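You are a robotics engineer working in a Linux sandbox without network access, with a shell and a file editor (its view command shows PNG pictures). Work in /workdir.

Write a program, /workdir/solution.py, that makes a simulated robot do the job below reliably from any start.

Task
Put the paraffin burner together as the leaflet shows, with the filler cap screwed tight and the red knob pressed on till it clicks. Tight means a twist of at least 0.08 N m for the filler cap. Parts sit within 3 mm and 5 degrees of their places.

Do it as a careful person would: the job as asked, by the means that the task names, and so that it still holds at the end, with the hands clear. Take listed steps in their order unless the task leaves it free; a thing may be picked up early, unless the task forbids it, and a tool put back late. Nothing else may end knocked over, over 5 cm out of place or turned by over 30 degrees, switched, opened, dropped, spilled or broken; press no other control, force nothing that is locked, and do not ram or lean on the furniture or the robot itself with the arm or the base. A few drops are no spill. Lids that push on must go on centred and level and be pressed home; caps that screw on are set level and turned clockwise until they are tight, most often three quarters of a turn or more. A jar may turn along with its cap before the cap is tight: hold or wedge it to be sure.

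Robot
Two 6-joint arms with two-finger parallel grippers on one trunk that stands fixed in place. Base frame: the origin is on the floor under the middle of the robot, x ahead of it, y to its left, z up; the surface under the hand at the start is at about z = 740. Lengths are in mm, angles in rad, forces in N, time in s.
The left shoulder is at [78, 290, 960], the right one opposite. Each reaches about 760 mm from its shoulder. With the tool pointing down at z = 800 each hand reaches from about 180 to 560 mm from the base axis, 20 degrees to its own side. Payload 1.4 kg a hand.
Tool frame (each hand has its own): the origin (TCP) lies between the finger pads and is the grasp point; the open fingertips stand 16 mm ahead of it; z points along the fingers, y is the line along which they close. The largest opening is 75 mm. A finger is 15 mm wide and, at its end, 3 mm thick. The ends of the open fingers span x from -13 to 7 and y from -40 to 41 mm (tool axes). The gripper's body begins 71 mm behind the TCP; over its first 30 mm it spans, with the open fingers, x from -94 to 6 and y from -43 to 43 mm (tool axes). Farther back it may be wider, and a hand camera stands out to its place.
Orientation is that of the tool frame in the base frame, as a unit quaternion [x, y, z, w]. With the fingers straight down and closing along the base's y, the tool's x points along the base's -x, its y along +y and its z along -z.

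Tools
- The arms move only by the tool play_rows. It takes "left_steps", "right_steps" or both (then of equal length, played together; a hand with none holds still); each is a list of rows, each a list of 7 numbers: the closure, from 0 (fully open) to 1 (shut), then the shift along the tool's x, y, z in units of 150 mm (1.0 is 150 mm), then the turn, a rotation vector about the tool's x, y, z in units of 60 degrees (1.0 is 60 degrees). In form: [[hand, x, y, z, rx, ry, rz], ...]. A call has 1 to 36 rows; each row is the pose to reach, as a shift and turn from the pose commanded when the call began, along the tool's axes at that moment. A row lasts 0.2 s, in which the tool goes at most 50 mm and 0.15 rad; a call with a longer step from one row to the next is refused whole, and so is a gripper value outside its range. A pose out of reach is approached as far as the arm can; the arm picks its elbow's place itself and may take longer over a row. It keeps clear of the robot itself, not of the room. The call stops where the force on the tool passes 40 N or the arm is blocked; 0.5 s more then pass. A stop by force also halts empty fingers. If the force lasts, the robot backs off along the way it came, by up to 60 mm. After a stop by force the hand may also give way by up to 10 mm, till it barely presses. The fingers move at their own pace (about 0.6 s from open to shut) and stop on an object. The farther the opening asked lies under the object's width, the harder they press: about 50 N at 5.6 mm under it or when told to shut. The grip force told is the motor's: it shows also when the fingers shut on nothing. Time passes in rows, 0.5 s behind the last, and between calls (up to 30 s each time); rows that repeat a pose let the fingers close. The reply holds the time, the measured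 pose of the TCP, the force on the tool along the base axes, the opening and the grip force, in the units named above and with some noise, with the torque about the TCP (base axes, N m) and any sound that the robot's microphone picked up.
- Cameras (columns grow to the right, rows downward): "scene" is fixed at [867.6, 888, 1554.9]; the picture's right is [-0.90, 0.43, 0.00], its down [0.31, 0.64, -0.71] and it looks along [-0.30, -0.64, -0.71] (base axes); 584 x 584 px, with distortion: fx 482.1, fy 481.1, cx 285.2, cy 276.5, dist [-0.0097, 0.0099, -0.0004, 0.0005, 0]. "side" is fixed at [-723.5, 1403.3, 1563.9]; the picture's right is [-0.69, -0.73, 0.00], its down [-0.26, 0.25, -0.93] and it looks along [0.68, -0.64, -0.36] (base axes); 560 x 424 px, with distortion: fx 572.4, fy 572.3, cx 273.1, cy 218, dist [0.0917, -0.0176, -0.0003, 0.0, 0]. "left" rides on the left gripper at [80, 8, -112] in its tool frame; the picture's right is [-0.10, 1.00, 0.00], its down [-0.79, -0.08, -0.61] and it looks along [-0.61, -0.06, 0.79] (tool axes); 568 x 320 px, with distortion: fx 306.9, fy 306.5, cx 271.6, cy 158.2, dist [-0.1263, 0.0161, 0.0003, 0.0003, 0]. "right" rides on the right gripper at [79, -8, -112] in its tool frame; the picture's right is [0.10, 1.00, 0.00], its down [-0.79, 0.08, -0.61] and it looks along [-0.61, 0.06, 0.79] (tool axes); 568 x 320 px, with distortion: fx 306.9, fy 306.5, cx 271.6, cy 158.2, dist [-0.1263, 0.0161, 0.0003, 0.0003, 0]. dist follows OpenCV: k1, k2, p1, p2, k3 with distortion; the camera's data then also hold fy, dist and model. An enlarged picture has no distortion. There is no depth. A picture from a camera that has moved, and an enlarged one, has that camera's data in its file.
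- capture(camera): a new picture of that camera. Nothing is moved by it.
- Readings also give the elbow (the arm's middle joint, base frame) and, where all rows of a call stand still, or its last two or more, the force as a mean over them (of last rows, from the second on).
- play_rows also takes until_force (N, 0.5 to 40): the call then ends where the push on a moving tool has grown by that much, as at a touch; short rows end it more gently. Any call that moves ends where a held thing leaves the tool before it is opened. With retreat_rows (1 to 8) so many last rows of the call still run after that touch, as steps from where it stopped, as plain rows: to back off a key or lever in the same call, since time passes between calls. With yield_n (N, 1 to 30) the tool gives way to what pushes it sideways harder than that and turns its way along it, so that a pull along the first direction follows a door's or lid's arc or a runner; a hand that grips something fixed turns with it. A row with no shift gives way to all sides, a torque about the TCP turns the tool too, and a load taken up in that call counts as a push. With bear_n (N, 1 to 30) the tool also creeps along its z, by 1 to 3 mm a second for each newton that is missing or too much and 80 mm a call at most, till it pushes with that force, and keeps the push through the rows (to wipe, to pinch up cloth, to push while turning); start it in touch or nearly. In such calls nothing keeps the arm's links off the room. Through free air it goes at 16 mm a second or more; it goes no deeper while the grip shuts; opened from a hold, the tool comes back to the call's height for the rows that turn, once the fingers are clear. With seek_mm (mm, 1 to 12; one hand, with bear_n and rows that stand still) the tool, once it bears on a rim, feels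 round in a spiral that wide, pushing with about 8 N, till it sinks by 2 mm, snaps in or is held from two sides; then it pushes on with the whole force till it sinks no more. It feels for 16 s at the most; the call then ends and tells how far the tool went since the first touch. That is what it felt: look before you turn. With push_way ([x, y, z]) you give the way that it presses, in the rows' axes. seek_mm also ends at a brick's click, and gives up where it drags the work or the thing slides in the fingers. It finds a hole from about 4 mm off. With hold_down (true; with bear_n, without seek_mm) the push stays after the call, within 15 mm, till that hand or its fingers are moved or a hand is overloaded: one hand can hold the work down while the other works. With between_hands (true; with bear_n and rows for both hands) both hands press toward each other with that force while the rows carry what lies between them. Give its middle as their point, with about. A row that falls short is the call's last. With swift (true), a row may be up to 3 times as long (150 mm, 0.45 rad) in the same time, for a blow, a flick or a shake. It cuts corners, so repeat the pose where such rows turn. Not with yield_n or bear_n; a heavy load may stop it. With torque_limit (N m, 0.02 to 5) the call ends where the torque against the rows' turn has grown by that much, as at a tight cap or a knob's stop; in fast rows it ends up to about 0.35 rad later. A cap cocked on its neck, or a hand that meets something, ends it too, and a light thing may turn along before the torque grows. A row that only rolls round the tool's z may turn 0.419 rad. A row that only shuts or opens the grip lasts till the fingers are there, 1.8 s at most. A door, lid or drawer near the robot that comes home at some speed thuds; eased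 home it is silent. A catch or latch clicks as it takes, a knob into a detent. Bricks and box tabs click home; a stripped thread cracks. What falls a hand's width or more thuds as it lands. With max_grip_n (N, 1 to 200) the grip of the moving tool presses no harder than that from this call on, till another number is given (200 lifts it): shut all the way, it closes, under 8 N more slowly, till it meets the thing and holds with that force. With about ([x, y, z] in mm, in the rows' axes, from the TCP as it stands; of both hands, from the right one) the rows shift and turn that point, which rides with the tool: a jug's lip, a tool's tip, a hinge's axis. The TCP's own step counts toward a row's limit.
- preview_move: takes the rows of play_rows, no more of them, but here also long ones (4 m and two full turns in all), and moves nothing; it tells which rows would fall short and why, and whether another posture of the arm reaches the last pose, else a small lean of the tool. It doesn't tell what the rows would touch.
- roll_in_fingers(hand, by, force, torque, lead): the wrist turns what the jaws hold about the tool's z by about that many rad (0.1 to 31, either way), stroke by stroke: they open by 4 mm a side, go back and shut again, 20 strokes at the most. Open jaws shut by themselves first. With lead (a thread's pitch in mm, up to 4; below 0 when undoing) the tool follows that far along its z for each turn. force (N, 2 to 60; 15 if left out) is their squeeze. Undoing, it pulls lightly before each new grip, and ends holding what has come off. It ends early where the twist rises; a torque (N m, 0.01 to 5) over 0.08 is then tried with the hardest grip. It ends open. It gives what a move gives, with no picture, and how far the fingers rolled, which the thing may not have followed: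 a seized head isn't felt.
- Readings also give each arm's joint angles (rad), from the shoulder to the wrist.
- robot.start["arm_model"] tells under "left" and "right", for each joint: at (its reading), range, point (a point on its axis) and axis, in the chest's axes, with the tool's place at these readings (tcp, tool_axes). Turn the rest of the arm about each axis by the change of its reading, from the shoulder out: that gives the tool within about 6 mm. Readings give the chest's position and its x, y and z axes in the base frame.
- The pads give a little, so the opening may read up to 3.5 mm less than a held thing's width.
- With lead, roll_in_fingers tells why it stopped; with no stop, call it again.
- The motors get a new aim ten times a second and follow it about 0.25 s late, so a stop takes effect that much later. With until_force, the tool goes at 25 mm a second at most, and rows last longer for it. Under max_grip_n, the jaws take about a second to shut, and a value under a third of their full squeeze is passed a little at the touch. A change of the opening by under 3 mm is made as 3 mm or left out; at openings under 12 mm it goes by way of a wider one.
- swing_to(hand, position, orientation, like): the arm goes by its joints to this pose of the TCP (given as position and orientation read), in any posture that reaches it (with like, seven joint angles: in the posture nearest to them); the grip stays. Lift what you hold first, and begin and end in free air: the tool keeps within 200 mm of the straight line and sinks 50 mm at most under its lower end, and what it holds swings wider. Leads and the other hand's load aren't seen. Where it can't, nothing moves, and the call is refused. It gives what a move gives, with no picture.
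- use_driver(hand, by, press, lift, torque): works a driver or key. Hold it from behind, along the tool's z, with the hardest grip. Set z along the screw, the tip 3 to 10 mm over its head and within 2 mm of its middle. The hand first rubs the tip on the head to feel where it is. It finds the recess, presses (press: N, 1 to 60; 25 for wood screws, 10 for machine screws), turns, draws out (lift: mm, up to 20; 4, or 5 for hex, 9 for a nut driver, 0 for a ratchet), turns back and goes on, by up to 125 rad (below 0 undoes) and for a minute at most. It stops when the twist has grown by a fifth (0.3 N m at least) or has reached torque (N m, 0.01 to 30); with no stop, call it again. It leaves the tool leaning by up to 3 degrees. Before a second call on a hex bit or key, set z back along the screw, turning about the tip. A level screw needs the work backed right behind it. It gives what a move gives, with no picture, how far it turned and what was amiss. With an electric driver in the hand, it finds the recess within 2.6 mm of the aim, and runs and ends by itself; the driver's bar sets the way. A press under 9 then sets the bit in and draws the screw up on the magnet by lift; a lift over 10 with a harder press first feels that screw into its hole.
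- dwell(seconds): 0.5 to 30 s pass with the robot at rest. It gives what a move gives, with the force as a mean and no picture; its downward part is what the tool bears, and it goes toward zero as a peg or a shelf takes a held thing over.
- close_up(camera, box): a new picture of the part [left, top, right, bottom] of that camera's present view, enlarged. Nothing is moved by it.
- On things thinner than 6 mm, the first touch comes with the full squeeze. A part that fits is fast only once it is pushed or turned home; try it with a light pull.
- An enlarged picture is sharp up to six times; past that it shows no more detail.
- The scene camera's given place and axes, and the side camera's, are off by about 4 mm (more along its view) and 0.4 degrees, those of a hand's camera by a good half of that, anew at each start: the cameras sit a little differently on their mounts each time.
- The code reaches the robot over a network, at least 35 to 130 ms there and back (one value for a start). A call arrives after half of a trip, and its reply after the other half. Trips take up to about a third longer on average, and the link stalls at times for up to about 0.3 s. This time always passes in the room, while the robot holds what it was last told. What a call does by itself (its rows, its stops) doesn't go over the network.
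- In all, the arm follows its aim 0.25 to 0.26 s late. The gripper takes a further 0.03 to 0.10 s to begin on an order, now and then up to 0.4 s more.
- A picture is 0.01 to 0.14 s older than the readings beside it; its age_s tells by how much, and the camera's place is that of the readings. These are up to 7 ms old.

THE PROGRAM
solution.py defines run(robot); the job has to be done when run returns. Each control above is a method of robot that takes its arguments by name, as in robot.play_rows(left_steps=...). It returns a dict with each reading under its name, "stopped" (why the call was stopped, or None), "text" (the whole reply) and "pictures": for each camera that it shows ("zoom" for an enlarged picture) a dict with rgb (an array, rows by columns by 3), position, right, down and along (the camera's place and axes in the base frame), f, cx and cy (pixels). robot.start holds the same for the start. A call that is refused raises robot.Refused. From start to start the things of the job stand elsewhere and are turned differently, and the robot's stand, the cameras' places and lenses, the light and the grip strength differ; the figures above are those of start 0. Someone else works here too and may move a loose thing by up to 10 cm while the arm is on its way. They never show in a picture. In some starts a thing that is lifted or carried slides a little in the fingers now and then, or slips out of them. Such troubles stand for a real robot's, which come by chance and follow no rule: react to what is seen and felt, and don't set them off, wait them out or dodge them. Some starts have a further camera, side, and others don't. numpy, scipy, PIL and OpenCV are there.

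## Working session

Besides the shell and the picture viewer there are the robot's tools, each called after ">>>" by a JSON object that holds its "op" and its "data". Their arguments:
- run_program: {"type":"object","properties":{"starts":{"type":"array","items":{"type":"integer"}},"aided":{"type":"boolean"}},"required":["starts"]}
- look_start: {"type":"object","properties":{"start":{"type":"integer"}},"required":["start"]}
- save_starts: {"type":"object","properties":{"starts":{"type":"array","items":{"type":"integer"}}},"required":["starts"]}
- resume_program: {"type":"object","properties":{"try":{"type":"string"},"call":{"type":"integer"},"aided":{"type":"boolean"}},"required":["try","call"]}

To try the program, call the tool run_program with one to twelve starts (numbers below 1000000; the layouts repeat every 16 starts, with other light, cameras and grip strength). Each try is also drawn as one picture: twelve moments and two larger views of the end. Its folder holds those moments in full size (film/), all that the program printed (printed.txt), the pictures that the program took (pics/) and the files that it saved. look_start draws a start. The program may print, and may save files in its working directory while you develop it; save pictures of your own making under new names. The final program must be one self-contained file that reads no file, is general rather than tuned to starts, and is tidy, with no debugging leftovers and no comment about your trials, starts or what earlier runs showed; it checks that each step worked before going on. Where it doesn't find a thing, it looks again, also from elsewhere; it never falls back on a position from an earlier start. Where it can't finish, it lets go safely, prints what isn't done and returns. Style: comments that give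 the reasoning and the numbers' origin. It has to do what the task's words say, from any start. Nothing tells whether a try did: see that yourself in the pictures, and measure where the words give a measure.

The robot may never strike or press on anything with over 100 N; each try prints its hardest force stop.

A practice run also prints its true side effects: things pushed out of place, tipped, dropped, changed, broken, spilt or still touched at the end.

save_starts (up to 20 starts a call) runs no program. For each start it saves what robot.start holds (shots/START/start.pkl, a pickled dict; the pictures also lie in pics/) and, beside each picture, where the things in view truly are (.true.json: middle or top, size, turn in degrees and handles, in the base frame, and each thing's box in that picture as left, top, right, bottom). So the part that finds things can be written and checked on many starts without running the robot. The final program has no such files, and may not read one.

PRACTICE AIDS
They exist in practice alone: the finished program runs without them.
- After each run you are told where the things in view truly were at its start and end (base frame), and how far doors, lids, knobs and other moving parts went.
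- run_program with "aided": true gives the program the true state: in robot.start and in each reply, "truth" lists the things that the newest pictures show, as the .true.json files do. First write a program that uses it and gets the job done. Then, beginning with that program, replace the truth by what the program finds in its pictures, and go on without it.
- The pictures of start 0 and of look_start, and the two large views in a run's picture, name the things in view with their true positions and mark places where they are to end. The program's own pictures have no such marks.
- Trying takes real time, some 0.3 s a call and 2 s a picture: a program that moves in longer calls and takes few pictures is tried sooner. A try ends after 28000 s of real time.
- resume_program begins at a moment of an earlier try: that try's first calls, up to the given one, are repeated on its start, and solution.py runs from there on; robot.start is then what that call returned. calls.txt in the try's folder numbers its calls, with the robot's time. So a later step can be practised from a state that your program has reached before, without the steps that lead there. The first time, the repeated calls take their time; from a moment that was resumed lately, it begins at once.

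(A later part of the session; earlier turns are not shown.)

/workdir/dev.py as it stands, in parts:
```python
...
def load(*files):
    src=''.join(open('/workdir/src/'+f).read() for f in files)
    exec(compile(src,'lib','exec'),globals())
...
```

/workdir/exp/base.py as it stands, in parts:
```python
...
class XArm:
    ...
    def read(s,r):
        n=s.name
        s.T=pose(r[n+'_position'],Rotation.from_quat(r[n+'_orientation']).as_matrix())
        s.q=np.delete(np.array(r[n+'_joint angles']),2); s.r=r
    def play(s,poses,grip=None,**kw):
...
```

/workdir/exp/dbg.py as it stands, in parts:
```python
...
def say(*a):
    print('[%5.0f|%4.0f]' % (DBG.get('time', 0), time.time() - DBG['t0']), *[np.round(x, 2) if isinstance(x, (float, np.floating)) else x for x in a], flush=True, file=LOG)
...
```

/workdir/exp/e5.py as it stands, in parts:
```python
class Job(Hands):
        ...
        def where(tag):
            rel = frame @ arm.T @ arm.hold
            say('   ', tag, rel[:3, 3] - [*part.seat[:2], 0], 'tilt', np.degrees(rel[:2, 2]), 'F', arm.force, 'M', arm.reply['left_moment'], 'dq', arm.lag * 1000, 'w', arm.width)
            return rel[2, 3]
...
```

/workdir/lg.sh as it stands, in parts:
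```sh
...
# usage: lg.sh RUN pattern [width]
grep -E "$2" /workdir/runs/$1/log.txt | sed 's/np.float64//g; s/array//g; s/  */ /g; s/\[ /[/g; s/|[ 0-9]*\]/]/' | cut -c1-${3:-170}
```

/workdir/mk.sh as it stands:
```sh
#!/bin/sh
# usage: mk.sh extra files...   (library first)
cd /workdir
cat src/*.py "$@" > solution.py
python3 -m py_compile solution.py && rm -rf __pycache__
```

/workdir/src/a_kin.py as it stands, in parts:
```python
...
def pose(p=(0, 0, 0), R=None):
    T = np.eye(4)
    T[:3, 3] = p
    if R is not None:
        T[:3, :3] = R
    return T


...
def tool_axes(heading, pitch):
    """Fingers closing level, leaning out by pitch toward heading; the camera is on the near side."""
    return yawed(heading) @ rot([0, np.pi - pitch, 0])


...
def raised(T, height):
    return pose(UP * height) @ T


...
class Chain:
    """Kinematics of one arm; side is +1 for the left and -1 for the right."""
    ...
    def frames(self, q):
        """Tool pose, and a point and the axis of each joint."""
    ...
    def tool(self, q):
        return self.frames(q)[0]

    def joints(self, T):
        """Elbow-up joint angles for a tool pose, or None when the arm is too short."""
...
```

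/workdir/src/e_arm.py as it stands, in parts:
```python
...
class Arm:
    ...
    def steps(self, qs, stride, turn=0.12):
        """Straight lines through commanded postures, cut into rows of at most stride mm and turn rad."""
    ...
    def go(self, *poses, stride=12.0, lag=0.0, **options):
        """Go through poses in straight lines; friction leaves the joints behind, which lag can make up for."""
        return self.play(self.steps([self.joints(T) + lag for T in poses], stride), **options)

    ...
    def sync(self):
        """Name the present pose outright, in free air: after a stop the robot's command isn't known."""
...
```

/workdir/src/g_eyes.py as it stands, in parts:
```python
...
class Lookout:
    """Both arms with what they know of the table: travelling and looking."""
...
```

View /workdir/v/a.png

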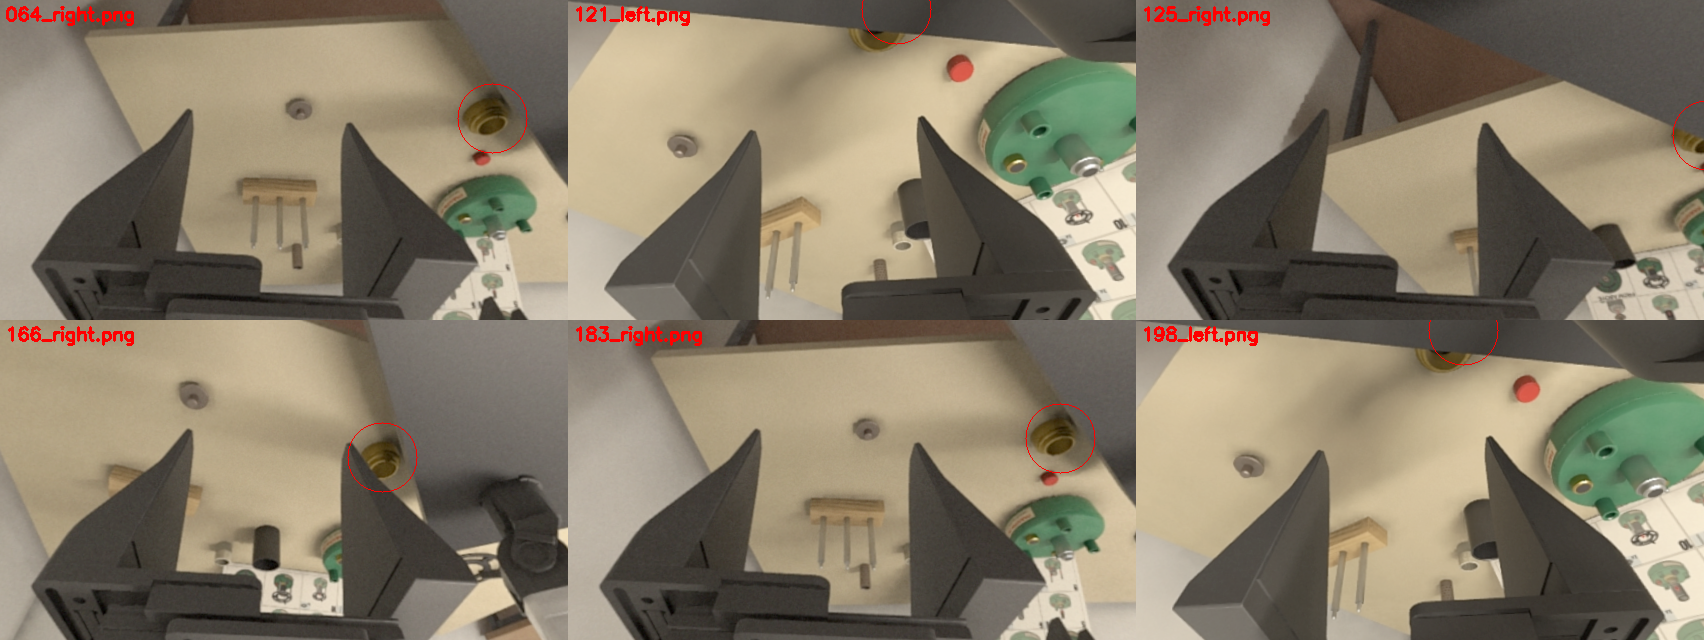

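```bash
cd /workdir && grep -n "plan narrow" runs/016_start57/log.txt | cut -c1-120; awk '/plan narrow/{f=1} f{print} /TROUBLE narrow/{n++; if(n>=2) exit}' runs/016_start57/log.txt | sed 's/np.float64//g; s/array//g; s/  */ /g; s/\[ /[/g; s/|[ 0-9]*\]/]/; s/\(\.[0-9]\)[0-9]*/\1/g' | grep -E "settle|off|  at| at \[|TROUBLE|plan" | cut -c1-150 | tail -62
```

```text
392:[ 1261|2559] plan narrow tube 1.33 left 20.0 direct takes 0.69 mounts 0.61 direct 1.33
586:[ 1797|3649] plan narrow tube 9.68 left 28.0 direct takes 0.68 mounts 8.88 direct 9.68
[1340] settle 0 [-0.4 -1.2 -2.2] e [3.1 0.7 7.2 -6. 3.4 5.7] lag [0.4 -9.7 0.2 -1.8 1.1 -2.1]
[1340] off [4.3 -8.8 6.9] tilt [-0.0 -0.5] sd [0.7 1.5 0.5 0.6 0.9 0.0]
[1344] settle 7 [-0.2 1.0 6.2] e [-1.2 6.1 -8.9 6.6 0.8 -3.1] lag [2.1 -15.1 6.9 -6.9 0.8 2.4 ]
[1347] settle 0 [0.4 -0.4 -0.1 ] e [-2.2 2.7 -4.7 1.9 -8.3 -3.9] lag [4.3 -17.9 11.6 -8.8 9.2 6.4 ]
[1350] settle 0 [-0.1 -0.5 1.1] e [-0.2 -11.0 16.4 -10.5 -2.1 3.9] lag [4.6 -6.8 -4.7 1.7 11.3 2.4]
[1352] settle 0 [-0.4 1.7 1.0] e [-0.9 3. -10.0 9.9 4.7 -3.7] lag [5.5 -9.8 5.2 -8.1 6.6 6.1]
[1355] settle 0 [-0.1 -0.5 -1.0] e [1.7 0.3 3.3 -2.7 2.8 4.9] lag [3.8 -10.1 1.8 -5.4 3.7 1.2]
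[1355] off [1.0 0.1 4.8] tilt [0.0 -0.0] sd [0.7 1.4 0.4 0.6 0.9 0.0]
[1360] settle 7 [0.0 -0.9 5.7] e [2.2 9.4 -13.1 8.0 1.2 0.3] lag [1.3 -14.4 8.2 -7.2 1.9 0.4]
[1363] settle 0 [-0.0 1. -0.8] e [-3.7 -6.1 15.2 -11.6 -5.9 -5.5] lag [5.0 -8.3 -7.0 4.3 7.8 6.0]
[1366] settle 0 [0.1 0.2 4.1] e [1.7 -10.0 3.0 0.5 5.1 -0.1] lag [3.3 1.7 -10.0 3.8 2.7 6.2 ]
[1369] settle 0 [2.3 -0.8 1.5] e [0.7 12.6 -29. 13.7 -1.5 0.7] lag [2.6 -10.8 18.9 -9.8 4.3 5.4]
[1371] settle 0 [-1.5 0.0 -3.7] e [-0.8 -3.2 20.0 -12.3 -1.7 0.2] lag [3.4 -7.5 -1.0 2.4 6.0 5.1]
[1371] off [-0.6 -0.9 3.3] tilt [-0.1 0. ] sd [0.7 1.5 0.5 0.6 0.9 0.0]
[1376] settle 7 [-2.1 -0.2 3.7] e [0.8 13.3 -13.8 15.0 2.1 4.2] lag [2.5 -18.4 7.4 -8.0 4.1 1.7]
[1378] settle 0 [-0.2 -2.1 -0.1 ] e [3. -4.8 9.5 -6.2 -1.8 3.3] lag [-0.5 -13.5 -2.1 -1.7 5.9 -1.6]
[1381] settle 0 [1.4 2.1 3.3] e [-4.8 -6.1 -0.7 -1.7 -2.5 -2.5] lag [4.3 -7.4 -1.4 -0.0 8.4 0.8]
[1384] settle 0 [0.0 0.3 0.6] e [-1.1 3.8 -9.9 7.6 -2.8 -5.7 ] lag [5.4 -11.2 8.4 -7.6 11.3 6.5]
[1384] off [0.5 0.1 6.3] tilt [0.0 0.0] sd [0.7 1.5 0.4 0.6 0.9 0.0]
[1384] at [0.4 -0.4 14.3] tilt [0.0 0.0] push 0 F [-4.6 0.3 -0.8] dq [4.0 -10.9 8.4 -7.0 10.8 6.6] w 28.6
[1386] at [0.6 0.3 11.4] tilt [-0.2 -0.3] push 0 F [3.6 0.9 -0.8] dq [1.6 -5.4 -0.2 1.2 1.9 0.8] w 28.6
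[1387] at [0.9 0.6 11.0] tilt [-0.4 -0.4] push 0 F [4.4 0.9 2.2] dq [1.5 -2.7 4.2 -2.9 -0.1 -1.2] w 28.6
[1388] at [0.9 1.3 10.1] tilt [-0.5 -0.3] push 0 F [-2.1 0.5 4.5] dq [3.5 0.6 7.8 -7.9 1.9 0.8] w 28.6
[1393] at [3.1 -0.0 10.9] tilt [-1.0 -0.4] push 2 F [7.2 -0.4 3.5] dq [0.0 13.8 5.8 12.2 0.6 -3.1] w 28.6
[1397] at [2.5 1.7 10.1] tilt [-0.8 -0.8] push 4 F [3.2 -0.1 6.6] dq [0.8 22.5 13.1 16.5 -4.1 -2.7] w 28.6
[1402] at [2.6 2.8 10.3] tilt [-0.8 -1.0] push 7 F [5.9 -0.7 8.1] dq [1.4 41.8 25.4 21.0 -5.3 -0.5] w 28.6
[1404] TROUBLE narrow tube the narrow tube won't go into its place
[1434] off [-4.9 11.1 17.2] tilt [0.1 0.2 ] sd [0.2 0.2 0.2 0.3 0.4 0.0]
[1440] settle 7 [-0.0 -0.2 6.3] e [-3.3 0.3 1.6 -1.3 -9.7 -3.0] lag [5.5 -2.8 -17.8 6.2 9.0 4.1]
[1443] settle 0 [2.8 -0.9 4.8] e [3.0 -1.5 -14.1 4.2 4.0 1.4 ] lag [2.4 -1.3 -3.6 1.9 4.9 2.7]
[1445] settle 0 [-2.3 0.1 -5.2] e [-0.3 3.5 12.6 -5.6 -0.7 -0.0] lag [2.8 -4.8 -16.3 7.5 5.7 2.8]
[1448] settle 0 [3.1 -0.0 9.1] e [0.5 -1.5 -30.8 19.0 1.4 -0.2 ] lag [2.3 -3.2 14.5 -11.4 4.2 3.0]
[1451] settle 0 [-2.4 0.3 -7.0] e [-2.5 0.9 24.2 -15.6 -5.5 -2.3 ] lag [4.9 -4.2 -9.8 4.2 9.8 5.3]
[1451] off [-0.7 -6.6 0.1] tilt [0.0 0.2] sd [0.2 0.2 0.1 0.3 0.3 0.0]
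[1455] settle 7 [-1.1 -0.6 7.4] e [3.0 4.8 -11.8 13.0 4.0 -0.6] lag [1.8 -9.0 0.9 -7.7 5.4 5.7]
[1458] settle 0 [0.8 -0.9 -0.0] e [0.1 2.4 -3.9 -0.4 -2.6 4.4] lag [1.7 -11.4 4.9 -7.3 8.0 1.2]
[1460] settle 0 [1.1 1.5 1.5] e [-2.6 -2.1 -1.4 -1.3 -0.6 -4.4 ] lag [4.3 -9.3 6.3 -5.9 8.6 5.6]
[1463] settle 0 [-0.8 -0.1 0.2] e [1.6 -5.6 9.4 -3.7 3.2 -0.0] lag [2.7 -3.7 -3.0 -2.1 5.4 5.7]
[1466] settle 0 [-1.1 0.8 -3.5] e [-2.3 8.3 -2.5 3.2 -0.5 4.9] lag [5.1 -12.0 -0.4 -5.4 5.9 0.7]
[1466] off [2.1 -3.8 3.4] tilt [0.0 0.3] sd [0.8 1.4 0.4 0.6 0.9 0.0]
[1470] settle 7 [-0.8 -1.6 5.6 ] e [1.5 -0.2 5.4 -2.2 -3.8 1.1] lag [3.4 -10.7 -9.0 0.2 9.7 -0.5]
[1472] settle 0 [2.6 0.5 8.0] e [1.6 -5.7 -18.8 10.5 6.2 -1.7] lag [1.7 -5. 9.7 -10.2 3.5 1.1]
[1475] settle 0 [-1.1 1.1 -3.7] e [-3.3 -9.7 32.5 -22.8 -3.7 -3.7] lag [5.1 4.7 -22.7 12.5 7.3 4.9]
[1478] settle 0 [-1.4 -0.6 -2.1] e [2.5 3.1 1.5 2.2 3.4 2.1] lag [2.5 1.5 -24.2 10.2 3.9 2.8]
[1480] settle 0 [3.9 -0.1 7.5] e [-0.0 14.0 -54.2 31.1 -0.7 -1.5 ] lag [2.6 -12.5 29.9 -20.8 4.6 4.3]
[1480] off [1.9 3.3 13.3] tilt [-0.0 0.0] sd [1.0 1.5 0.4 0.6 1.1 0.0]
[1484] settle 7 [-3.1 0.2 -1.5] e [-1.6 -2.9 37.3 -23.1 -2.8 -0.3 ] lag [4.6 -10.1 -6.0 2.5 9.3 4.9 ]
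[1487] settle 0 [1.4 1.1 3.4] e [-0.7 1.1 -14.7 8.7 4.3 3.5 ] lag [5.4 -11.2 8.7 -6.1 4.9 1.4 ]
[1490] settle 0 [-1.8 -1.0 -1.6] e [1.5 -13.5 31.2 -18.5 -1.8 -2.1] lag [3.8 2.3 -22.5 12.3 6.7 3.5]
[1493] settle 0 [1.0 0.3 3.8] e [0.2 -2.7 -9.1 5.9 2.3 0.5] lag [3.6 5.0 -13.4 6.4 4.4 3.0]
[1496] settle 0 [0.1 0.4 0.9] e [-0.2 9.1 -21.2 16.2 0.2 -3.9] lag [3.8 -4.0 7.8 -9.8 4.1 7. ]
[1496] off [0.6 0.9 7.4] tilt [-0.1 -0.4] sd [0.8 1.5 0.4 0.6 0.9 0.0]
[1496] at [1.1 -0.1 15.4] tilt [-0.5 -0.0] push 0 F [0. 0. 0.4] dq [2.8 -1.4 2.3 -5. 3.5 5.4] w 28.6
[1498] at [0.1 0.1 11.6] tilt [-0.2 0.1] push 0 F [1.1 -0.5 -0.6] dq [3.9 5.4 -12.1 6.6 3.9 0.0] w 28.6
[1499] at [0.1 0.2 8.7] tilt [-0.2 0.0] push 0 F [4.3 -0.7 4.7] dq [3.9 6.9 -11.2 5.1 3.9 2.0] w 28.6
[1500] at [1.6 0.2 10.1] tilt [-0.8 0.0] push 0 F [5.4 0.8 3.1] dq [3.8 13.1 -7.4 4.1 3.9 1.9] w 28.6
[1501] at [1.2 0.2 9.3] tilt [-0.7 0.0] push 0 F [1.3 0.3 5.5] dq [3.8 13.8 -5.2 0.2 3.9 1.9] w 28.6
[1506] at [2.5 0.1 10.5] tilt [-0.7 -0.2] push 2 F [2.6 0.8 4.3] dq [0.8 17.3 12.9 2.2 -1.1 -0.5] w 28.6
[1510] at [2.6 1.0 9.6] tilt [-0.9 -0.4] push 4 F [4.3 0.2 5.6] dq [1.2 35.1 0.8 23.0 -3.5 -2.6] w 28.6
[1514] at [2.1 0.9 8.6] tilt [-0.7 -0.4] push 7 F [5.3 -1.4 9.9] dq [0.8 50.5 15.8 25.7 -1.4 -1.5] w 28.6
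[1519] at [2.0 2.7 9.5 ] tilt [-0.5 -0.4] push 7 F [4.9 -0.2 9.9] dq [4.1 43.1 37.5 6.7 -1.4 -1.2] w 28.6
[1522] TROUBLE narrow tube the narrow tube won't go into its place
```

```bash
cd /workdir && ls -la exp | cut -c24-; grep -l "seek_mm" exp/* src_v*/* 2>/dev/null; grep -l -i "dither\|wiggle\|shake" exp/* src_v*/* 2>/dev/null; ls runs | tr '\n' ' '; ls
```

```text
nt 4096 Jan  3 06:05 .
nt 4096 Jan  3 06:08 ..
nt  405 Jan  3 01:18 al.py
nt 1116 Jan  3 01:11 alb.py
nt 2187 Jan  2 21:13 base.py
nt 2532 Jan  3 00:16 calfit.py
nt 1084 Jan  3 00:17 calfit2.py
nt 1037 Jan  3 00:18 calfit3.py
nt 3082 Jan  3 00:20 calfit4.py
nt 3144 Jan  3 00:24 calfit5.py
nt 3179 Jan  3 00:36 calfit6.py
nt 1074 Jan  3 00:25 caltest.py
nt  775 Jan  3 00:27 caltest2.py
nt 3499 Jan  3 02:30 dbg.py
nt 1140 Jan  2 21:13 e1.py
nt 1605 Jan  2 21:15 e2.py
nt 2485 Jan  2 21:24 e3.py
nt 6018 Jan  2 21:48 e4.py
nt 8714 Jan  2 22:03 e5.py
nt 1752 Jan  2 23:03 e6.py
nt 2179 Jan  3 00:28 e7.py
nt 1332 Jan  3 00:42 e8.py
nt  462 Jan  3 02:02 e9.py
nt 4969 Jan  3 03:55 fake.py
nt 1567 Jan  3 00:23 maps.py
nt 8894 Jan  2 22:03 old_hands.py
exp/e5.py
002_start14 003_start8 004_start0 005_start0 005_start7 006_start13 006_start2 007_start2 008_start13 008_start6 009_start16 009_start17 009_start18 009_start19 009_start20 009_start21 009_start22 009_start23 010_start16 010_start19 010_start22 010_start24 010_start25 010_start26 010_start27 010_start28 011_start17 011_start19 011_start20 011_start21 011_start22 011_start25 011_start29 011_start31 012_start22 013_start22 014_start32 014_start33 014_start35 014_start37 014_start41 014_start43 015_start32 015_start34 015_start39 015_start42 016_start48 016_start49 016_start50 016_start51 016_start53 016_start54 016_start55 016_start57 NOTES.md
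dev.py
exp
ins.py
layouts.pkl
lg.sh
mk.sh
pics
runs
sheet.py
shots
show.py
solution.py
src
src_v1
src_v2
src_v3
start0
v
```

```bash
cd /workdir; cat exp/e6.py; grep -n "seek_mm" -B8 -A8 exp/e5.py | head -50
```

```text
def probe(job, robot):
    rng = np.random.default_rng(int(job.calibration.x[24] * 100)); out = []
    for k in range(260):
        arm = job.arms[k % 2]; other = job.arms[1 - k % 2]
        while True:
            h = rng.uniform(-1.6, 0.6) * arm.chain.side
            p = np.r_[arm.chain.base[:2] + rng.uniform(120, 560) * yawed(h)[:2, 0], rng.uniform(780, 1100)]
            T = pose(p, tool_axes(h + rng.normal(0, 0.6), rng.uniform(-0.4, 1.1)))
            if arm.margin(T) > 0.03 and np.linalg.norm(rotvec(arm.command[:3, :3].T @ T[:3, :3])) < 2: break
        rows = arm.steps([arm.joints(T)], 30.0)
        if len(rows) > 36: continue
        r = robot.preview_move(**{arm.name + '_steps': [[0] + (twist_between(arm.command, P) / np.repeat([150, np.pi / 3], 3)).tolist() for P in rows]})
        out.append((arm.name, rows, other.chain.joints(other.command), r['text']))
    return out


def run(robot):
    job = Lookout(robot)
    job.calibrate()
    say('cal', np.degrees(job.arms[0].offsets), np.degrees(job.arms[1].offsets), job.calibration.x[24:])
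    for lap in job.LAPS[:2]:
        for arm in job.arms:
            for s in lap[arm.name]:
                ok = job.face_table(arm, *s)
                say(arm.name, s, ok)
                if ok: job.album.append(job.look(arm))
            job.park(arm)
    for view in job.album:
        view.T = view.arm.camera(view.q)
        note('album', [view], [(TANK, job.tank.T)])
    rec = dict(truth=truth_now(robot), start=robot.start['truth'], x=job.calibration.x, sightings=DBG['sightings'], mounts=[a.given_mount for a in job.arms])
    pickle.dump(rec, open('truth.pkl', 'wb'))
    if rec['start'][0]['centre'][0] > 540:
        pickle.dump(probe(job, robot), open('probe.pkl', 'wb'))
```

```bash
cd /workdir && cat > exp/e10.py <<'E'


def run(robot):
    job = Lookout(robot); arm = job.arms[0]; rec = []; rng = np.random.default_rng(0)
    def log(tag, goal):
        rec.append(dict(tag=tag, goal=goal, q=arm.q.copy(), raw=np.delete(arm.reply['left_joint angles'], 2), cmd=arm.chain.joints(arm.command), F=arm.force.copy(), M=np.array(arm.reply['left_moment']), t=arm.reply['time']))
    arm.sync()
    for name, D, pitch in (('far', 470, 0.45), ('mid', 380, 0.3)):
        T = pose([60 + D, 300, 985], tool_axes(0, pitch))
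        while name == 'far' and arm.joints(T)[2] > 0.9:
            T = pose([2, 0, 0]) @ T
        goal = arm.joints(T); say(name, T[:3, 3], goal)
        arm.go(T, stride=25); log(name + ' go', goal)
        down = goal - arm.joints(raised(T, 12))
        back = np.where(np.abs(down) > 0.003, np.sign(down), 1.0) * np.array([0.012, 0, 0, 0.012, 0.022, 0.022])
        for k in range(8):
            arm.play(arm.steps([goal - down * a - back * b for a, b in ((1, 0), (1.2, 1), (1.2, 1), (1.2, 1), (0.8, 0), (0, 0))], 6.0)); log(name + ' A', goal)
        for k in range(6):
            arm.play([arm.command] * 2); log(name + ' still', goal)
        back = np.array([0.02, 0.03, -0.03, 0.03, 0.03, 0.03])
        for k in range(8):
            arm.play(arm.steps([goal - back * b for b in (1, 1, 1, 0.7, 0.45, 0.25, 0.1, 0)], 6.0)); log(name + ' B', goal)
        amp = np.array([0.012, 0.02, -0.02, 0.02, 0.025, 0.025])
        for k in range(8):
            way = [goal + rng.normal(0, 0.015, 6)] * 3 + [goal + amp * (1 - n / 27) * np.sin(np.pi / 2 * n + np.array([1, 0, 0, 0, 1, 0]) * np.pi / 2) for n in range(28)]
            arm.play([arm.chain.tool(q) for q in way]); log(name + ' dither', goal)
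        for k in range(16):
            G = raised(T, -1.0 * k); arm.go(G); log(name + ' step', arm.joints(G))
    pickle.dump(rec, open('rec.pkl', 'wb'))
E
./mk.sh exp/dbg.py exp/e10.py
```

```text
(no output)
```

>>> {"op": "run_program", "data": {"starts": [57,48], "aided": true}}

```text
start 57: the program ran to its end; ended at 229 s after 95 calls; force stops 0; side effects: none; picture: runs/017_start57/film.png
truly, at the start (base frame, mm): paraffin burner tank middle [568.0, 282.0, 791.0], turned -95.0 degrees; burner wick middle [330.0, 119.0, 762.0], turned -77.0 degrees; burner collar middle [763.0, -174.0, 758.0], turned -142.0 degrees; narrow flame tube middle [459.0, 139.0, 773.0], turned -6.0 degrees; wide flame tube middle [517.0, 475.0, 780.0], turned -17.0 degrees; burner jacket middle [689.0, -79.0, 780.0], turned 3.0 degrees; flame spreader middle [534.0, 128.0, 754.0], turned -112.0 degrees; burner leg middle [455.0, -96.0, 819.0], turned -72.0 degrees; burner leg middle [470.0, -144.0, 819.0], turned -72.0 degrees; burner leg middle [485.0, -191.0, 819.0], turned -72.0 degrees; pot stand middle [403.0, 695.0, 753.0], turned -50.0 degrees; filler cap middle [420.0, 335.0, 749.0], turned 37.0 degrees; wick knob middle [412.0, 209.0, 749.0], turned 137.0 degrees; leg holder middle [470.0, -144.0, 756.0], turned -72.0 degrees
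truly, at the end (base frame, mm): paraffin burner tank middle [568.0, 282.0, 791.0], turned -95.0 degrees; burner wick middle [330.0, 119.0, 762.0], turned -77.0 degrees; burner collar middle [763.0, -174.0, 758.0], turned -142.0 degrees; narrow flame tube middle [459.0, 139.0, 773.0], turned -6.0 degrees; wide flame tube middle [517.0, 475.0, 780.0], turned -17.0 degrees; burner jacket middle [689.0, -79.0, 780.0], turned 3.0 degrees; flame spreader middle [534.0, 128.0, 754.0], turned -112.0 degrees; burner leg middle [455.0, -96.0, 819.0], turned -72.0 degrees; burner leg middle [470.0, -144.0, 819.0], turned -72.0 degrees; burner leg middle [485.0, -191.0, 819.0], turned -72.0 degrees; pot stand middle [403.0, 695.0, 753.0], turned -50.0 degrees; filler cap middle [420.0, 335.0, 749.0], turned 37.0 degrees; wick knob middle [412.0, 209.0, 749.0], turned 137.0 degrees; burner leaflet middle [809.0, 345.0, 873.0], turned -90.0 degrees; leg holder middle [470.0, -144.0, 756.0], turned -72.0 degrees

start 48: the program ran to its end; ended at 231 s after 95 calls; force stops 0; side effects: none; picture: runs/017_start48/film.png
truly, at the start (base frame, mm): paraffin burner tank middle [503.0, 240.0, 791.0], turned -175.0 degrees; burner wick middle [573.0, 100.0, 762.0], turned 11.0 degrees; burner collar middle [400.0, -119.0, 758.0], turned 132.0 degrees; narrow flame tube middle [581.0, -155.0, 773.0], turned 54.0 degrees; wide flame tube middle [327.0, 272.0, 780.0], turned 156.0 degrees; burner jacket middle [669.0, -188.0, 780.0], turned 52.0 degrees; flame spreader middle [482.0, -100.0, 754.0], turned 180.0 degrees; burner leg middle [346.0, -232.0, 819.0], turned -83.0 degrees; burner leg middle [352.0, -282.0, 819.0], turned -83.0 degrees; burner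 leg middle [358.0, -331.0, 819.0], turned -83.0 degrees; pot stand middle [608.0, 523.0, 753.0], turned 64.0 degrees; filler cap middle [439.0, 0.0, 749.0], turned -118.0 degrees; wick knob middle [341.0, 196.0, 749.0], turned -36.0 degrees; leg holder middle [352.0, -282.0, 756.0], turned -83.0 degrees
truly, at the end (base frame, mm): paraffin burner tank middle [503.0, 240.0, 791.0], turned -175.0 degrees; burner wick middle [573.0, 100.0, 762.0], turned 11.0 degrees; burner collar middle [400.0, -119.0, 758.0], turned 132.0 degrees; narrow flame tube middle [581.0, -155.0, 773.0], turned 54.0 degrees; wide flame tube middle [327.0, 272.0, 780.0], turned 156.0 degrees; burner jacket middle [669.0, -188.0, 780.0], turned 52.0 degrees; flame spreader middle [482.0, -100.0, 754.0], turned 180.0 degrees; burner leg middle [346.0, -232.0, 819.0], turned -83.0 degrees; burner leg middle [352.0, -282.0, 819.0], turned -83.0 degrees; burner leg middle [358.0, -331.0, 819.0], turned -83.0 degrees; pot stand middle [608.0, 523.0, 753.0], turned 64.0 degrees; filler cap middle [439.0, 0.0, 749.0], turned -118.0 degrees; wick knob middle [341.0, 196.0, 749.0], turned -36.0 degrees; leg holder middle [352.0, -282.0, 756.0], turned -83.0 degrees; burner leaflet middle [766.0, 127.0, 873.0], turned -78.0 degrees
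```

```bash
cd /workdir && cat > /tmp/a.py <<'E'
exec(open('/workdir/dev.py').read())
np.set_printoptions(precision=1,suppress=True,linewidth=200,formatter={'float':lambda x:'%5.1f'%x})
ch=Chain(1); K=np.array([80,80,80,10,10,10.])
for run in sys.argv[1:2]:
    R=pickle.load(open(f'runs/{run}/rec.pkl','rb'))
    for r in R:
        if not r['tag'].startswith(tuple(sys.argv[2:])): continue
        T,P,A=ch.frames(r['q']); tau=np.cross(A,T[:3,3]-P)@r['F']/1000+A@r['M']
        print('%-10s'%r['tag'],T[:3,3]-ch.tool(r['goal'])[:3,3],(r['cmd']-r['q'])*1000,'tau',(-tau/K*1000)[:3])
E
python3 /tmp/a.py 017_start57 far
```

```text
far go     [ -3.3  -3.1  -0.7] [ -6.3  17.3 -31.3  11.6  -1.9  -6.4] tau [ -6.2 -16.6 -25.0]
far A      [ -0.2   0.6  -3.4] [  3.5  -6.9  -0.0  -1.5   7.0   0.4] tau [  5.7   1.2   1.1]
far A      [ -0.9   0.9  -3.7] [  2.2   0.9 -14.9   7.6   1.9   2.2] tau [  6.8   1.5  10.3]
far A      [ -1.8   0.8  -3.7] [  3.0   9.0 -29.2  15.7   4.8   2.0] tau [  2.0  -2.0   2.5]
far A      [ -0.2   0.8  -3.2] [  1.2  -2.5  -7.3   4.4  -0.5   2.3] tau [  2.2 -14.2 -20.1]
far A      [ -0.8   1.5  -6.4] [  5.0  -6.8 -11.2   4.5   6.8   3.0] tau [  2.2   1.4   5.8]
far A      [ -1.7   1.5  -4.1] [  3.0   0.0 -14.2   3.7   1.8   7.0] tau [ -2.5   4.3   7.4]
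far A      [ -0.2   2.0  -3.5] [  6.7   2.4 -17.7  12.9   8.7   1.8] tau [ -4.0   4.2  10.4]
far A      [ -0.6   1.1  -4.4] [  2.6  -3.0 -10.6   5.2   2.0   3.5] tau [ -4.0   7.9   9.2]
far still  [ -0.7   1.0  -4.5] [  2.5  -5.3  -6.6   1.5   2.0   2.4] tau [ -2.4   0.3   1.8]
far still  [ -0.7   1.0  -4.5] [  2.5  -5.3  -6.6   1.5   2.0   2.4] tau [  4.2  -0.2   0.3]
far still  [ -0.7   1.0  -4.5] [  2.5  -5.3  -6.6   1.5   2.0   2.4] tau [ -0.5   2.7   1.1]
far still  [ -0.7   1.0  -4.5] [  2.5  -5.3  -6.6   1.5   2.0   2.4] tau [  0.4   0.7   1.5]
far still  [ -0.7   1.0  -4.5] [  2.5  -5.3  -6.6   1.5   2.0   2.4] tau [ -4.0  -3.1  -1.8]
far still  [ -0.7   1.0  -4.5] [  2.5  -5.3  -6.6   1.5   2.0   2.4] tau [  3.8   2.0   5.7]
far B      [  0.6  -0.1   1.6] [  1.2   8.8 -10.9  11.7   4.4   1.2] tau [  4.3 -11.7 -13.2]
far B      [  1.1   1.3   3.3] [  3.8  17.0 -20.2  21.8   5.2   5.7] tau [ -4.4   0.1   0.0]
far B      [ -0.7  -0.5   0.5] [ -0.0   9.0 -14.2   8.7   3.8   2.0] tau [  6.1  -4.7  -8.4]
far B      [ -0.6   0.6   2.5] [  2.6  16.3 -20.1  14.4   4.6   1.6] tau [ -0.9   7.7   5.5]
far B      [ -0.6   0.1   2.5] [  2.7  20.8 -28.5  21.3   8.6   4.7] tau [  0.1  11.6  15.8]
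far B      [ -0.2   0.3   1.3] [  3.3  11.0 -15.3  11.9   8.9   3.3] tau [  4.1 -15.5 -26.1]
far B      [  1.0   0.2   2.7] [  1.8  16.9 -22.3  23.0   4.7   1.8] tau [ -0.4  -5.8  -6.8]
far B      [ -0.3  -0.0   0.9] [  3.0   9.1 -13.2   9.7  11.3   7.9] tau [ -1.0  -5.6  -5.8]
far dither [ -0.2  -0.1   0.2] [ -1.4   6.5 -11.1   8.2  -2.9   2.5] tau [ -0.6  -1.4  -0.7]
far dither [ -0.3  -1.9  -2.2] [ -3.7   4.3 -16.1  11.4  -0.5  -2.7] tau [  0.7 -13.1 -18.0]
far dither [  0.2   0.3  -2.9] [ -0.0   2.0 -15.2  12.7  -2.2  -2.0] tau [ -5.0  -5.5  -7.1]
far dither [  0.2   0.0   0.6] [ -0.0   5.0  -7.2   6.7  -0.2   0.0] tau [ -1.9 -12.6 -16.0]
far dither [ -0.2  -0.2  -4.2] [ -1.2   3.4 -22.1  16.4  -2.7  -1.1] tau [ -2.9  -6.1  -8.6]
far dither [  0.5   0.0   1.3] [ -0.0   5.0  -5.2   6.7  -0.2   0.0] tau [ -8.0  -2.4  -6.7]
far dither [  0.0   0.9  -2.4] [  2.1   5.8 -20.0  15.8   1.9   3.1] tau [  2.3  -7.1 -13.0]
far dither [ -0.2   0.5  -2.1] [  1.2   3.6 -14.5  10.5   0.3  -0.9] tau [ -3.1   9.1   9.8]
far step   [ -0.2   0.5  -2.1] [  1.2   3.6 -14.5  10.5   0.3  -0.9] tau [  4.1  -1.0   4.2]
far step   [ -0.5   0.0  -1.6] [ -0.6   3.1 -11.4   6.9  -2.5  -2.5] tau [  4.6   4.8   5.2]
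far step   [ -0.5   0.0  -0.6] [  0.1   1.7  -5.0   1.8  -0.2  -1.9] tau [ -0.0   0.8   3.9]
far step   [ -0.5  -0.2  -0.1] [ -1.0  -0.5   1.0  -3.0  -2.6  -2.9] tau [  3.0   7.2  11.8]
far step   [ -0.3   0.2  -1.8] [ -0.2  -1.0  -4.7   2.3  -2.3  -2.2] tau [  3.1  13.8  25.1]
far step   [ -0.5   0.8  -1.4] [  1.7  -3.3   1.3  -3.4  -0.3  -2.3] tau [  2.3   3.8   8.7]
far step   [  0.1   0.2  -0.3] [ -0.2  -5.3   8.5  -6.7  -2.3  -2.2] tau [  5.6  14.0  22.7]
far step   [ -0.8   0.6  -2.8] [  1.3  -2.9  -4.6   0.0  -0.5  -2.7] tau [ -6.3   3.7   7.8]
far step   [ -0.2  -0.1  -1.7] [ -0.0  -3.4  -0.2  -0.8  -0.2  -2.0] tau [ -0.5   4.1   8.5]
far step   [ -0.7  -0.1  -2.3] [ -0.0  -2.5  -3.3  -0.6  -0.2  -2.0] tau [ -0.9   2.1   5.8]
far step   [ -0.2  -0.1  -1.6] [ -0.0  -3.6   0.6  -1.4  -0.2  -2.0] tau [  0.8   2.9   5.2]
far step   [  0.1   0.9  -1.9] [  2.0  -4.6   1.4  -1.2  -0.2  -2.0] tau [  3.0   5.5   4.4]
far step   [  0.4   0.7  -2.3] [  1.5  -9.0   7.5  -4.9  -0.4  -2.5] tau [  0.4   4.9   5.8]
far step   [ -0.4   0.6  -3.3] [  1.3  -4.9  -3.1   0.6  -0.5  -2.7] tau [ -2.9  -8.4 -11.6]
far step   [ -0.4   1.0  -3.5] [  2.0  -4.6  -4.6   1.8  -0.2  -0.0] tau [  1.5   8.5  21.0]
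far step   [ -0.4   1.0  -3.2] [  1.9  -7.9   2.8  -4.3  -0.2  -0.1] tau [  2.4  -1.6   1.9]
```

```bash
cd /workdir && sed -i "s/,'tau',(-tau\/K\*1000)\[:3\]//" /tmp/a.py && paste <(python3 /tmp/a.py 017_start57 mid) <(python3 /tmp/a.py 017_start48 mid | cut -c11-)
```

```text
mid go     [  2.7  -0.1  -4.6] [  0.8  -2.4 -16.0  26.0   2.0  -1.3]	 [  4.7   1.7  -2.1] [  5.2 -15.0  11.1   7.5   1.9   0.2]
mid A      [  0.4  -0.5   1.0] [ -0.0  -5.3  11.3  -9.4   3.8   3.0]	 [ -0.1   0.9  -1.0] [  3.5  -2.7  -0.0  -0.7   3.9   5.4]
mid A      [ -1.2   1.1  -2.5] [  4.4   4.0 -15.1   9.6   4.6   4.4]	 [  0.4   0.6   1.1] [  2.7  -8.3  16.0 -14.1   4.0   5.6]
mid A      [ -1.7   0.7  -1.7] [  5.5   1.9  -8.7   1.4   8.9   2.5]	 [  0.6   1.0   0.7] [  4.0  -7.0  12.5  -9.9   4.1   3.9]
mid A      [ -0.5   0.9  -0.2] [  2.3   1.7  -2.9   0.9  -0.1   0.3]	 [  0.4   0.7  -1.2] [  4.3  -9.7   8.9  -7.7   7.2   6.2]
mid A      [  0.6  -0.4   0.4] [  0.7  -1.0   2.7  -0.1   5.0   3.7]	 [ -0.2   0.9  -1.3] [  3.7  -3.2  -0.4  -0.8   4.0   3.7]
mid A      [  0.1   0.3  -1.5] [  2.6   0.5  -6.7   6.8   4.7   1.7]	 [  0.3   0.8   0.5] [  3.9  -3.7   7.2  -5.9   5.1   3.8]
mid A      [  0.5   0.7   2.0] [  4.5  -2.0  10.5  -7.9   6.6   2.5]	 [  0.2   0.7   0.7] [  3.2  -4.4   8.9  -8.0   4.1   4.1]
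mid A      [ -0.4  -0.2   0.4] [  1.6   0.1   1.6  -3.1   4.7  -0.4]	 [  1.2   0.9   1.2] [  3.1  -3.6   9.3  -4.1   1.8   0.1]
mid still  [ -0.4  -0.1   0.4] [  2.7  -1.9   4.4  -6.0   7.0   0.7]	 [  1.1   0.3   1.6] [  0.7  -3.3  10.5  -5.6   0.0   0.7]
mid still  [ -0.4  -0.1   0.4] [  2.7  -1.9   4.4  -6.0   7.0   0.7]	 [  1.1   0.3   1.6] [  0.7  -3.3  10.5  -5.6   0.0   0.7]
mid still  [ -0.4  -0.1   0.4] [  2.7  -1.9   4.4  -6.0   7.0   0.7]	 [  1.1   0.3   1.6] [  0.7  -3.3  10.5  -5.6   0.0   0.7]
mid still  [ -0.4  -0.1   0.4] [  2.7  -1.9   4.4  -6.0   7.0   0.7]	 [  1.1   0.3   1.6] [  0.7  -3.3  10.5  -5.6   0.0   0.7]
mid still  [ -0.4  -0.1   0.4] [  2.7  -1.9   4.4  -6.0   7.0   0.7]	 [  1.1   0.3   1.6] [  0.7  -3.3  10.5  -5.6   0.0   0.7]
mid still  [ -0.4  -0.1   0.4] [  2.7  -1.9   4.4  -6.0   7.0   0.7]	 [  1.1   0.3   1.6] [  0.7  -3.3  10.5  -5.6   0.0   0.7]
mid B      [  1.0   0.1   0.0] [  3.9   5.4  -8.3  12.4   9.1   2.8]	 [  0.9   0.9   1.1] [  4.2  -3.4   8.7  -4.8   5.2   3.2]
mid B      [  0.6  -0.2  -1.1] [  2.5   4.3 -10.9  13.1   6.9   0.4]	 [ -0.2   0.1   1.5] [  1.0   6.9  -3.9   3.6   1.5  -0.9]
mid B      [  0.8  -0.1  -0.2] [  3.2   8.3 -13.0  16.4   8.9   3.2]	 [  0.6   1.2   1.4] [  4.3   0.7   4.2  -1.3   4.2   6.2]
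mid B      [  0.4   0.3   0.2] [  2.7   9.8 -13.4  15.2   5.0   2.6]	 [ -1.0   0.5   1.1] [  1.8   9.3  -8.5   4.8   1.7   2.8]
mid B      [  0.7   0.0  -0.6] [  3.0   7.8 -13.9  16.7   7.1   0.9]	 [  0.2   0.4   1.2] [  4.6   7.4  -5.9   7.1   9.3   4.5]
mid B      [ -0.1  -0.6  -0.2] [  2.8   8.9 -13.6  13.2  10.7   2.8]	 [ -0.3   1.3   1.2] [  4.1   2.5   1.3  -2.2   4.1  10.0]
mid B      [  0.8   0.3   0.0] [  4.9   9.2 -13.6  17.0  10.8   4.9]	 [ -0.1   0.8   1.4] [  5.4  10.5  -9.5   9.6   8.9   5.4]
mid B      [  0.5  -0.5   0.0] [  2.0   7.5 -10.9  13.1   8.8   5.0]	 [  0.8   0.6   0.7] [  1.2   2.1  -0.7   4.1  -0.4   1.3]
mid dither [  0.3   0.3  -1.6] [  1.2  -0.2  -6.1   6.9   1.6   2.2]	 [ -0.1   0.2  -1.7] [ -0.7  -2.6  -3.0   2.2  -2.4   1.3]
mid dither [  0.4   0.2  -0.9] [ -0.7  -0.8  -2.6   4.0  -2.4   1.3]	 [  0.2  -0.0  -0.9] [ -1.4  -2.0  -0.8   1.4  -3.0   0.6]
mid dither [  1.0  -0.1  -2.0] [  1.2   1.0  -9.7  13.4   4.2   3.1]	 [  0.7   0.0  -1.1] [  0.5  -4.9   2.4   0.1   1.4   0.6]
mid dither [  0.6   0.3  -0.9] [ -0.2   3.3  -8.6  10.9  -2.3  -0.2]	 [  0.1   0.6  -2.0] [  1.5  -5.3  -0.4   0.3  -0.4  -0.5]
mid dither [  0.3  -0.2  -2.3] [ -0.3  -2.1  -6.3   6.9  -0.3  -3.3]	 [  0.2   0.4  -0.6] [  1.0  -2.1   0.5   0.2   0.1   0.9]
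mid dither [  0.5   0.0  -1.1] [ -0.3   3.8 -10.0  11.8  -0.3   1.7]	 [  0.4   0.1  -0.7] [  0.8  -2.8   1.1   0.3   2.0   2.8]
mid dither [  0.5   0.0  -1.7] [  0.8   1.9  -9.7  11.4   2.0   0.8]	 [ -0.4  -0.3  -0.3] [ -0.0  -0.7  -0.0  -1.7   1.8  -0.0]
mid dither [  1.2  -0.2  -0.5] [ -1.2  -0.2  -2.3   7.1  -2.0  -1.3]	 [  0.5  -0.4  -1.5] [ -0.0  -5.0   1.1   0.6   1.8  -2.0]
mid step   [  1.2  -0.2  -0.5] [ -1.2  -2.2   0.6   4.2  -2.0  -1.3]	 [  0.5  -0.4  -1.5] [ -0.0  -5.0   1.1   0.6   1.8  -2.0]
mid step   [  1.0   0.2  -0.3] [ -0.2  -2.4   1.8   2.2  -2.3  -2.2]	 [  0.5  -0.0  -0.5] [  1.0  -1.3  -0.3   2.2   1.5  -3.0]
mid step   [  0.0   0.5  -2.0] [  0.6  -2.0  -5.1   4.6  -2.0  -1.4]	 [  0.6   0.0   0.2] [  1.0  -5.8   8.9  -6.4   1.5  -3.0]
mid step   [  0.9   0.5  -1.8] [  0.6  -2.7  -3.7   6.9  -2.6  -3.4]	 [  0.4   0.2  -0.0] [  1.5  -3.0   4.1  -2.5   1.7  -2.4]
mid step   [  0.8   0.5  -0.9] [  0.6  -2.5  -0.4   3.5  -2.0  -1.4]	 [  0.4   0.1  -0.4] [  1.3  -4.9   5.2  -3.7   1.6  -2.7]
mid step   [  1.3   0.3  -0.1] [  0.1  -1.7   1.4   3.9  -2.2  -1.9]	 [  0.2   0.5  -1.0] [  2.3  -4.0   1.7  -1.1   1.9  -1.7]
mid step   [  0.9   0.5  -1.0] [  0.6  -1.9  -1.6   5.1  -2.0  -1.4]	 [  0.2   0.1   0.0] [  1.3  -4.1   5.8  -5.1   1.6  -2.7]
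mid step   [  0.2   0.5  -2.3] [  0.6  -0.9  -7.9   8.4  -2.6  -3.4]	 [  0.3   0.0   0.0] [  1.0  -6.5   9.2  -8.1   1.5  -3.0]
mid step   [ -0.7  -0.5  -3.9] [ -2.5  -1.1 -13.5  10.2  -3.3  -2.5]	 [  0.2   0.2  -0.9] [  1.5  -4.0   2.1  -1.5   1.7  -2.4]
mid step   [ -0.9   0.4  -3.7] [  0.3   0.6 -15.0  11.1  -2.1  -1.7]	 [  0.3  -0.7  -0.6] [ -1.6  -3.5   2.5  -1.4  -0.1  -2.6]
mid step   [ -0.9  -0.5  -3.7] [ -2.5   0.5 -15.0  11.0  -3.4  -2.5]	 [  0.3  -0.2  -0.5] [  0.5  -2.5   1.5  -0.4   1.9  -1.5]
mid step   [ -1.3  -0.1  -3.8] [ -1.0   0.1 -14.6   9.1  -1.9  -1.0]	 [  0.2  -0.0  -1.3] [  1.0  -4.0   0.5   0.1   2.1  -1.0]
mid step   [ -1.3   0.0  -2.8] [ -0.7   0.0 -10.6   5.1  -1.8  -0.8]	 [  0.1   0.2  -1.7] [  1.5  -4.6  -0.2   0.4   1.7  -2.4]
mid step   [ -0.4  -0.4  -1.9] [ -1.8  -1.6  -5.0   3.2  -2.1  -1.8]	 [ -0.2  -0.5  -1.7] [ -1.2  -3.4  -1.8   0.8   0.0  -1.2]
mid step   [  0.2  -0.1  -1.6] [ -1.0  -0.2  -6.1   6.9  -1.9  -1.0]	 [ -0.1  -0.2  -1.6] [  0.5  -5.8   2.0  -2.6   1.9  -1.5]
mid step   [  0.2  -0.1  -0.6] [ -1.0  -0.2  -2.2   3.0  -1.9  -1.0]	 [  0.6  -0.2  -1.0] [  0.5  -5.7   3.9  -1.6   1.9  -1.5]
```

```bash
cd /workdir && awk '/plan narrow/{f=1} f{print} /TROUBLE narrow/{n++; if(n>=2) exit}' runs/016_start57/log.txt | sed 's/np.float64//g; s/array//g; s/  */ /g; s/\[ /[/g; s/|[ 0-9]*\]/]/; s/\(\.[0-9][0-9]\)[0-9]*/\1/g' | grep -E "#|  off| off " | cut -c1-190; cat sheet.py
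```

```text
[1280] #78 see narrow tube 0.7 175 0.39 [-0.09 -3.54 1.12] 20
[1280] #79 see spreader 0.76 128 0.44 [-0.32 -3.85 -0.14] 20
[1285] #80 see narrow tube 0.64 175 0.33 [-0.15 1.68 -0.62] 10
[1294] #81 see narrow tube 0.66 175 0.26 [-1.19 -1.47 -0.3 ] 5
[1306] #82 cal 0.44 947
[1323] #83 sight narrow tube 0.41 596 [-6.15 -6.74 3.81] 0.39 824 [0.33 -1.53 0.55] | part 0.36 169 dhold [-0.89 1.8 0.51 0.09 0.02 0. ]
[1323] off [-2.76 10.23 16.4 ] tilt [-0.32 -0.08] sd [0.34 0.37 0.23 0.56 0.53 0.01]
[1340] #84 no tank 0.19 592 [0.63 -4.47 -1.97]
[1340] #85 sight narrow tube 0.19 592 [0.63 -4.47 -1.97] 0.37 710 [0.07 -1.97 0.74] | part 0.46 61 dhold [0.64 -0.03 -0.41 0.03 -0.42 0. ]
[1340] off [4.36 -8.87 6.98] tilt [-0.05 -0.52] sd [0.77 1.55 0.5 0.68 0.93 0.01]
[1355] #86 no tank 0.14 612 [-0.48 -4.53 -0.45]
[1355] #87 sight narrow tube 0.14 612 [-0.48 -4.53 -0.45] 0.36 717 [0.19 -1.7 0.61] | part 0.48 63 dhold [0.43 -0.34 -1.47 0.01 0.2 0. ]
[1355] off [1.06 0.1 4.82] tilt [0.07 -0.05] sd [0.79 1.45 0.49 0.67 0.95 0.01]
[1371] #88 no tank 0.16 601 [1.26 -4.74 -2.45]
[1371] #89 sight narrow tube 0.16 601 [1.26 -4.74 -2.45] 0.37 695 [0.03 -2.01 0.74] | part 0.41 61 dhold [0.86 -0.15 -0.28 -0.04 -0.23 -0. ]
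[1371] off [-0.67 -0.93 3.34] tilt [-0.15 0. ] sd [0.79 1.54 0.51 0.68 0.95 0.01]
[1384] #90 no tank 0.15 618 [-1.19 -4.57 -0.58]
[1384] #91 sight narrow tube 0.15 618 [-1.19 -4.57 -0.58] 0.36 722 [0.14 -1.84 0.61] | part 0.43 62 dhold [0.79 -0.18 -0.79 -0. 0.02 -0. ]
[1384] off [0.56 0.16 6.35] tilt [0.01 0.06] sd [0.79 1.51 0.49 0.68 0.97 0.01]
[1407] #92 cal 0.36 1169
[1434] #93 sight narrow tube 0.41 601 [-6.75 -6.91 3.19] 0.38 836 [-0.87 0.1 0.73] | part 0.54 177 dhold [1.36 1.5 -1.06 -0.06 0.17 0. ]
[1434] off [-4.97 11.17 17.26] tilt [0.13 0.2 ] sd [0.27 0.21 0.21 0.33 0.4 0.01]
[1451] #94 sight narrow tube 0.32 543 [-2.58 -4.33 1.74] 0.37 654 [-0.95 -0.27 0.78] | part 0.48 180 dhold [0.19 0.08 -0.05 0.02 -0.03 0. ]
[1451] off [-0.77 -6.68 0.14] tilt [0.07 0.21] sd [0.21 0.2 0.19 0.3 0.37 0.01]
[1466] #95 no tank 0.19 585 [-1.02 -4.3 -0.65]
[1466] #96 sight narrow tube 0.19 585 [-1.02 -4.3 -0.65] 0.37 692 [-0.91 -0.14 0.73] | part 0.5 62 dhold [0.99 0.02 -0.43 0.06 -0.08 0. ]
[1466] off [2.17 -3.8 3.49] tilt [0.01 0.35] sd [0.8 1.47 0.49 0.67 0.9 0.01]
[1480] #97 no tank 0.19 617 [-0.31 -4.47 -2.09]
[1480] #98 sight narrow tube 0.19 617 [-0.31 -4.47 -2.09] 0.36 738 [-1.03 -0.19 0.82] | part 0.49 62 dhold [0.47 -0.08 -0.75 0.06 0.64 0. ]
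[1480] off [1.91 3.3 13.33] tilt [-0.01 0.08] sd [1.05 1.52 0.46 0.68 1.14 0.01]
[1496] #99 no tank 0.22 616 [-0.46 -4.16 -1.91]
[1496] #100 sight narrow tube 0.22 616 [-0.46 -4.16 -1.91] 0.37 730 [-0.96 -0.18 0.79] | part 0.53 62 dhold [1.88 -0.18 -0.14 -0.04 -0.63 -0. ]
[1496] off [0.62 0.94 7.48] tilt [-0.19 -0.48] sd [0.81 1.51 0.48 0.68 0.96 0.01]
import cv2,numpy as np,sys
# usage: sheet.py ncols scale RUN:n,n,n RUN:n ...   (every view of a note is one tile)
n=int(sys.argv[1]); s=float(sys.argv[2]); ims=[]
for a in sys.argv[3:]:
    r,ks=a.split(':'); r=r.replace('_','_start')
    for k in ks.split(','):
        im=cv2.imread(f'/workdir/runs/{r}/n{int(k):03d}.jpg')
        ims+=[cv2.resize(t,None,fx=s,fy=s,interpolation=cv2.INTER_AREA) for t in np.split(im,im.shape[1]//852,1)]
while len(ims)%n: ims.append(ims[0]*0)
cv2.imwrite('/workdir/v/a.png',np.vstack([np.hstack(ims[i:i+n]) for i in range(0,len(ims),n)]))
```

```bash
cd /workdir && python3 sheet.py 2 0.9 016_57:83,94,84,85
```

```text
(no output)
```

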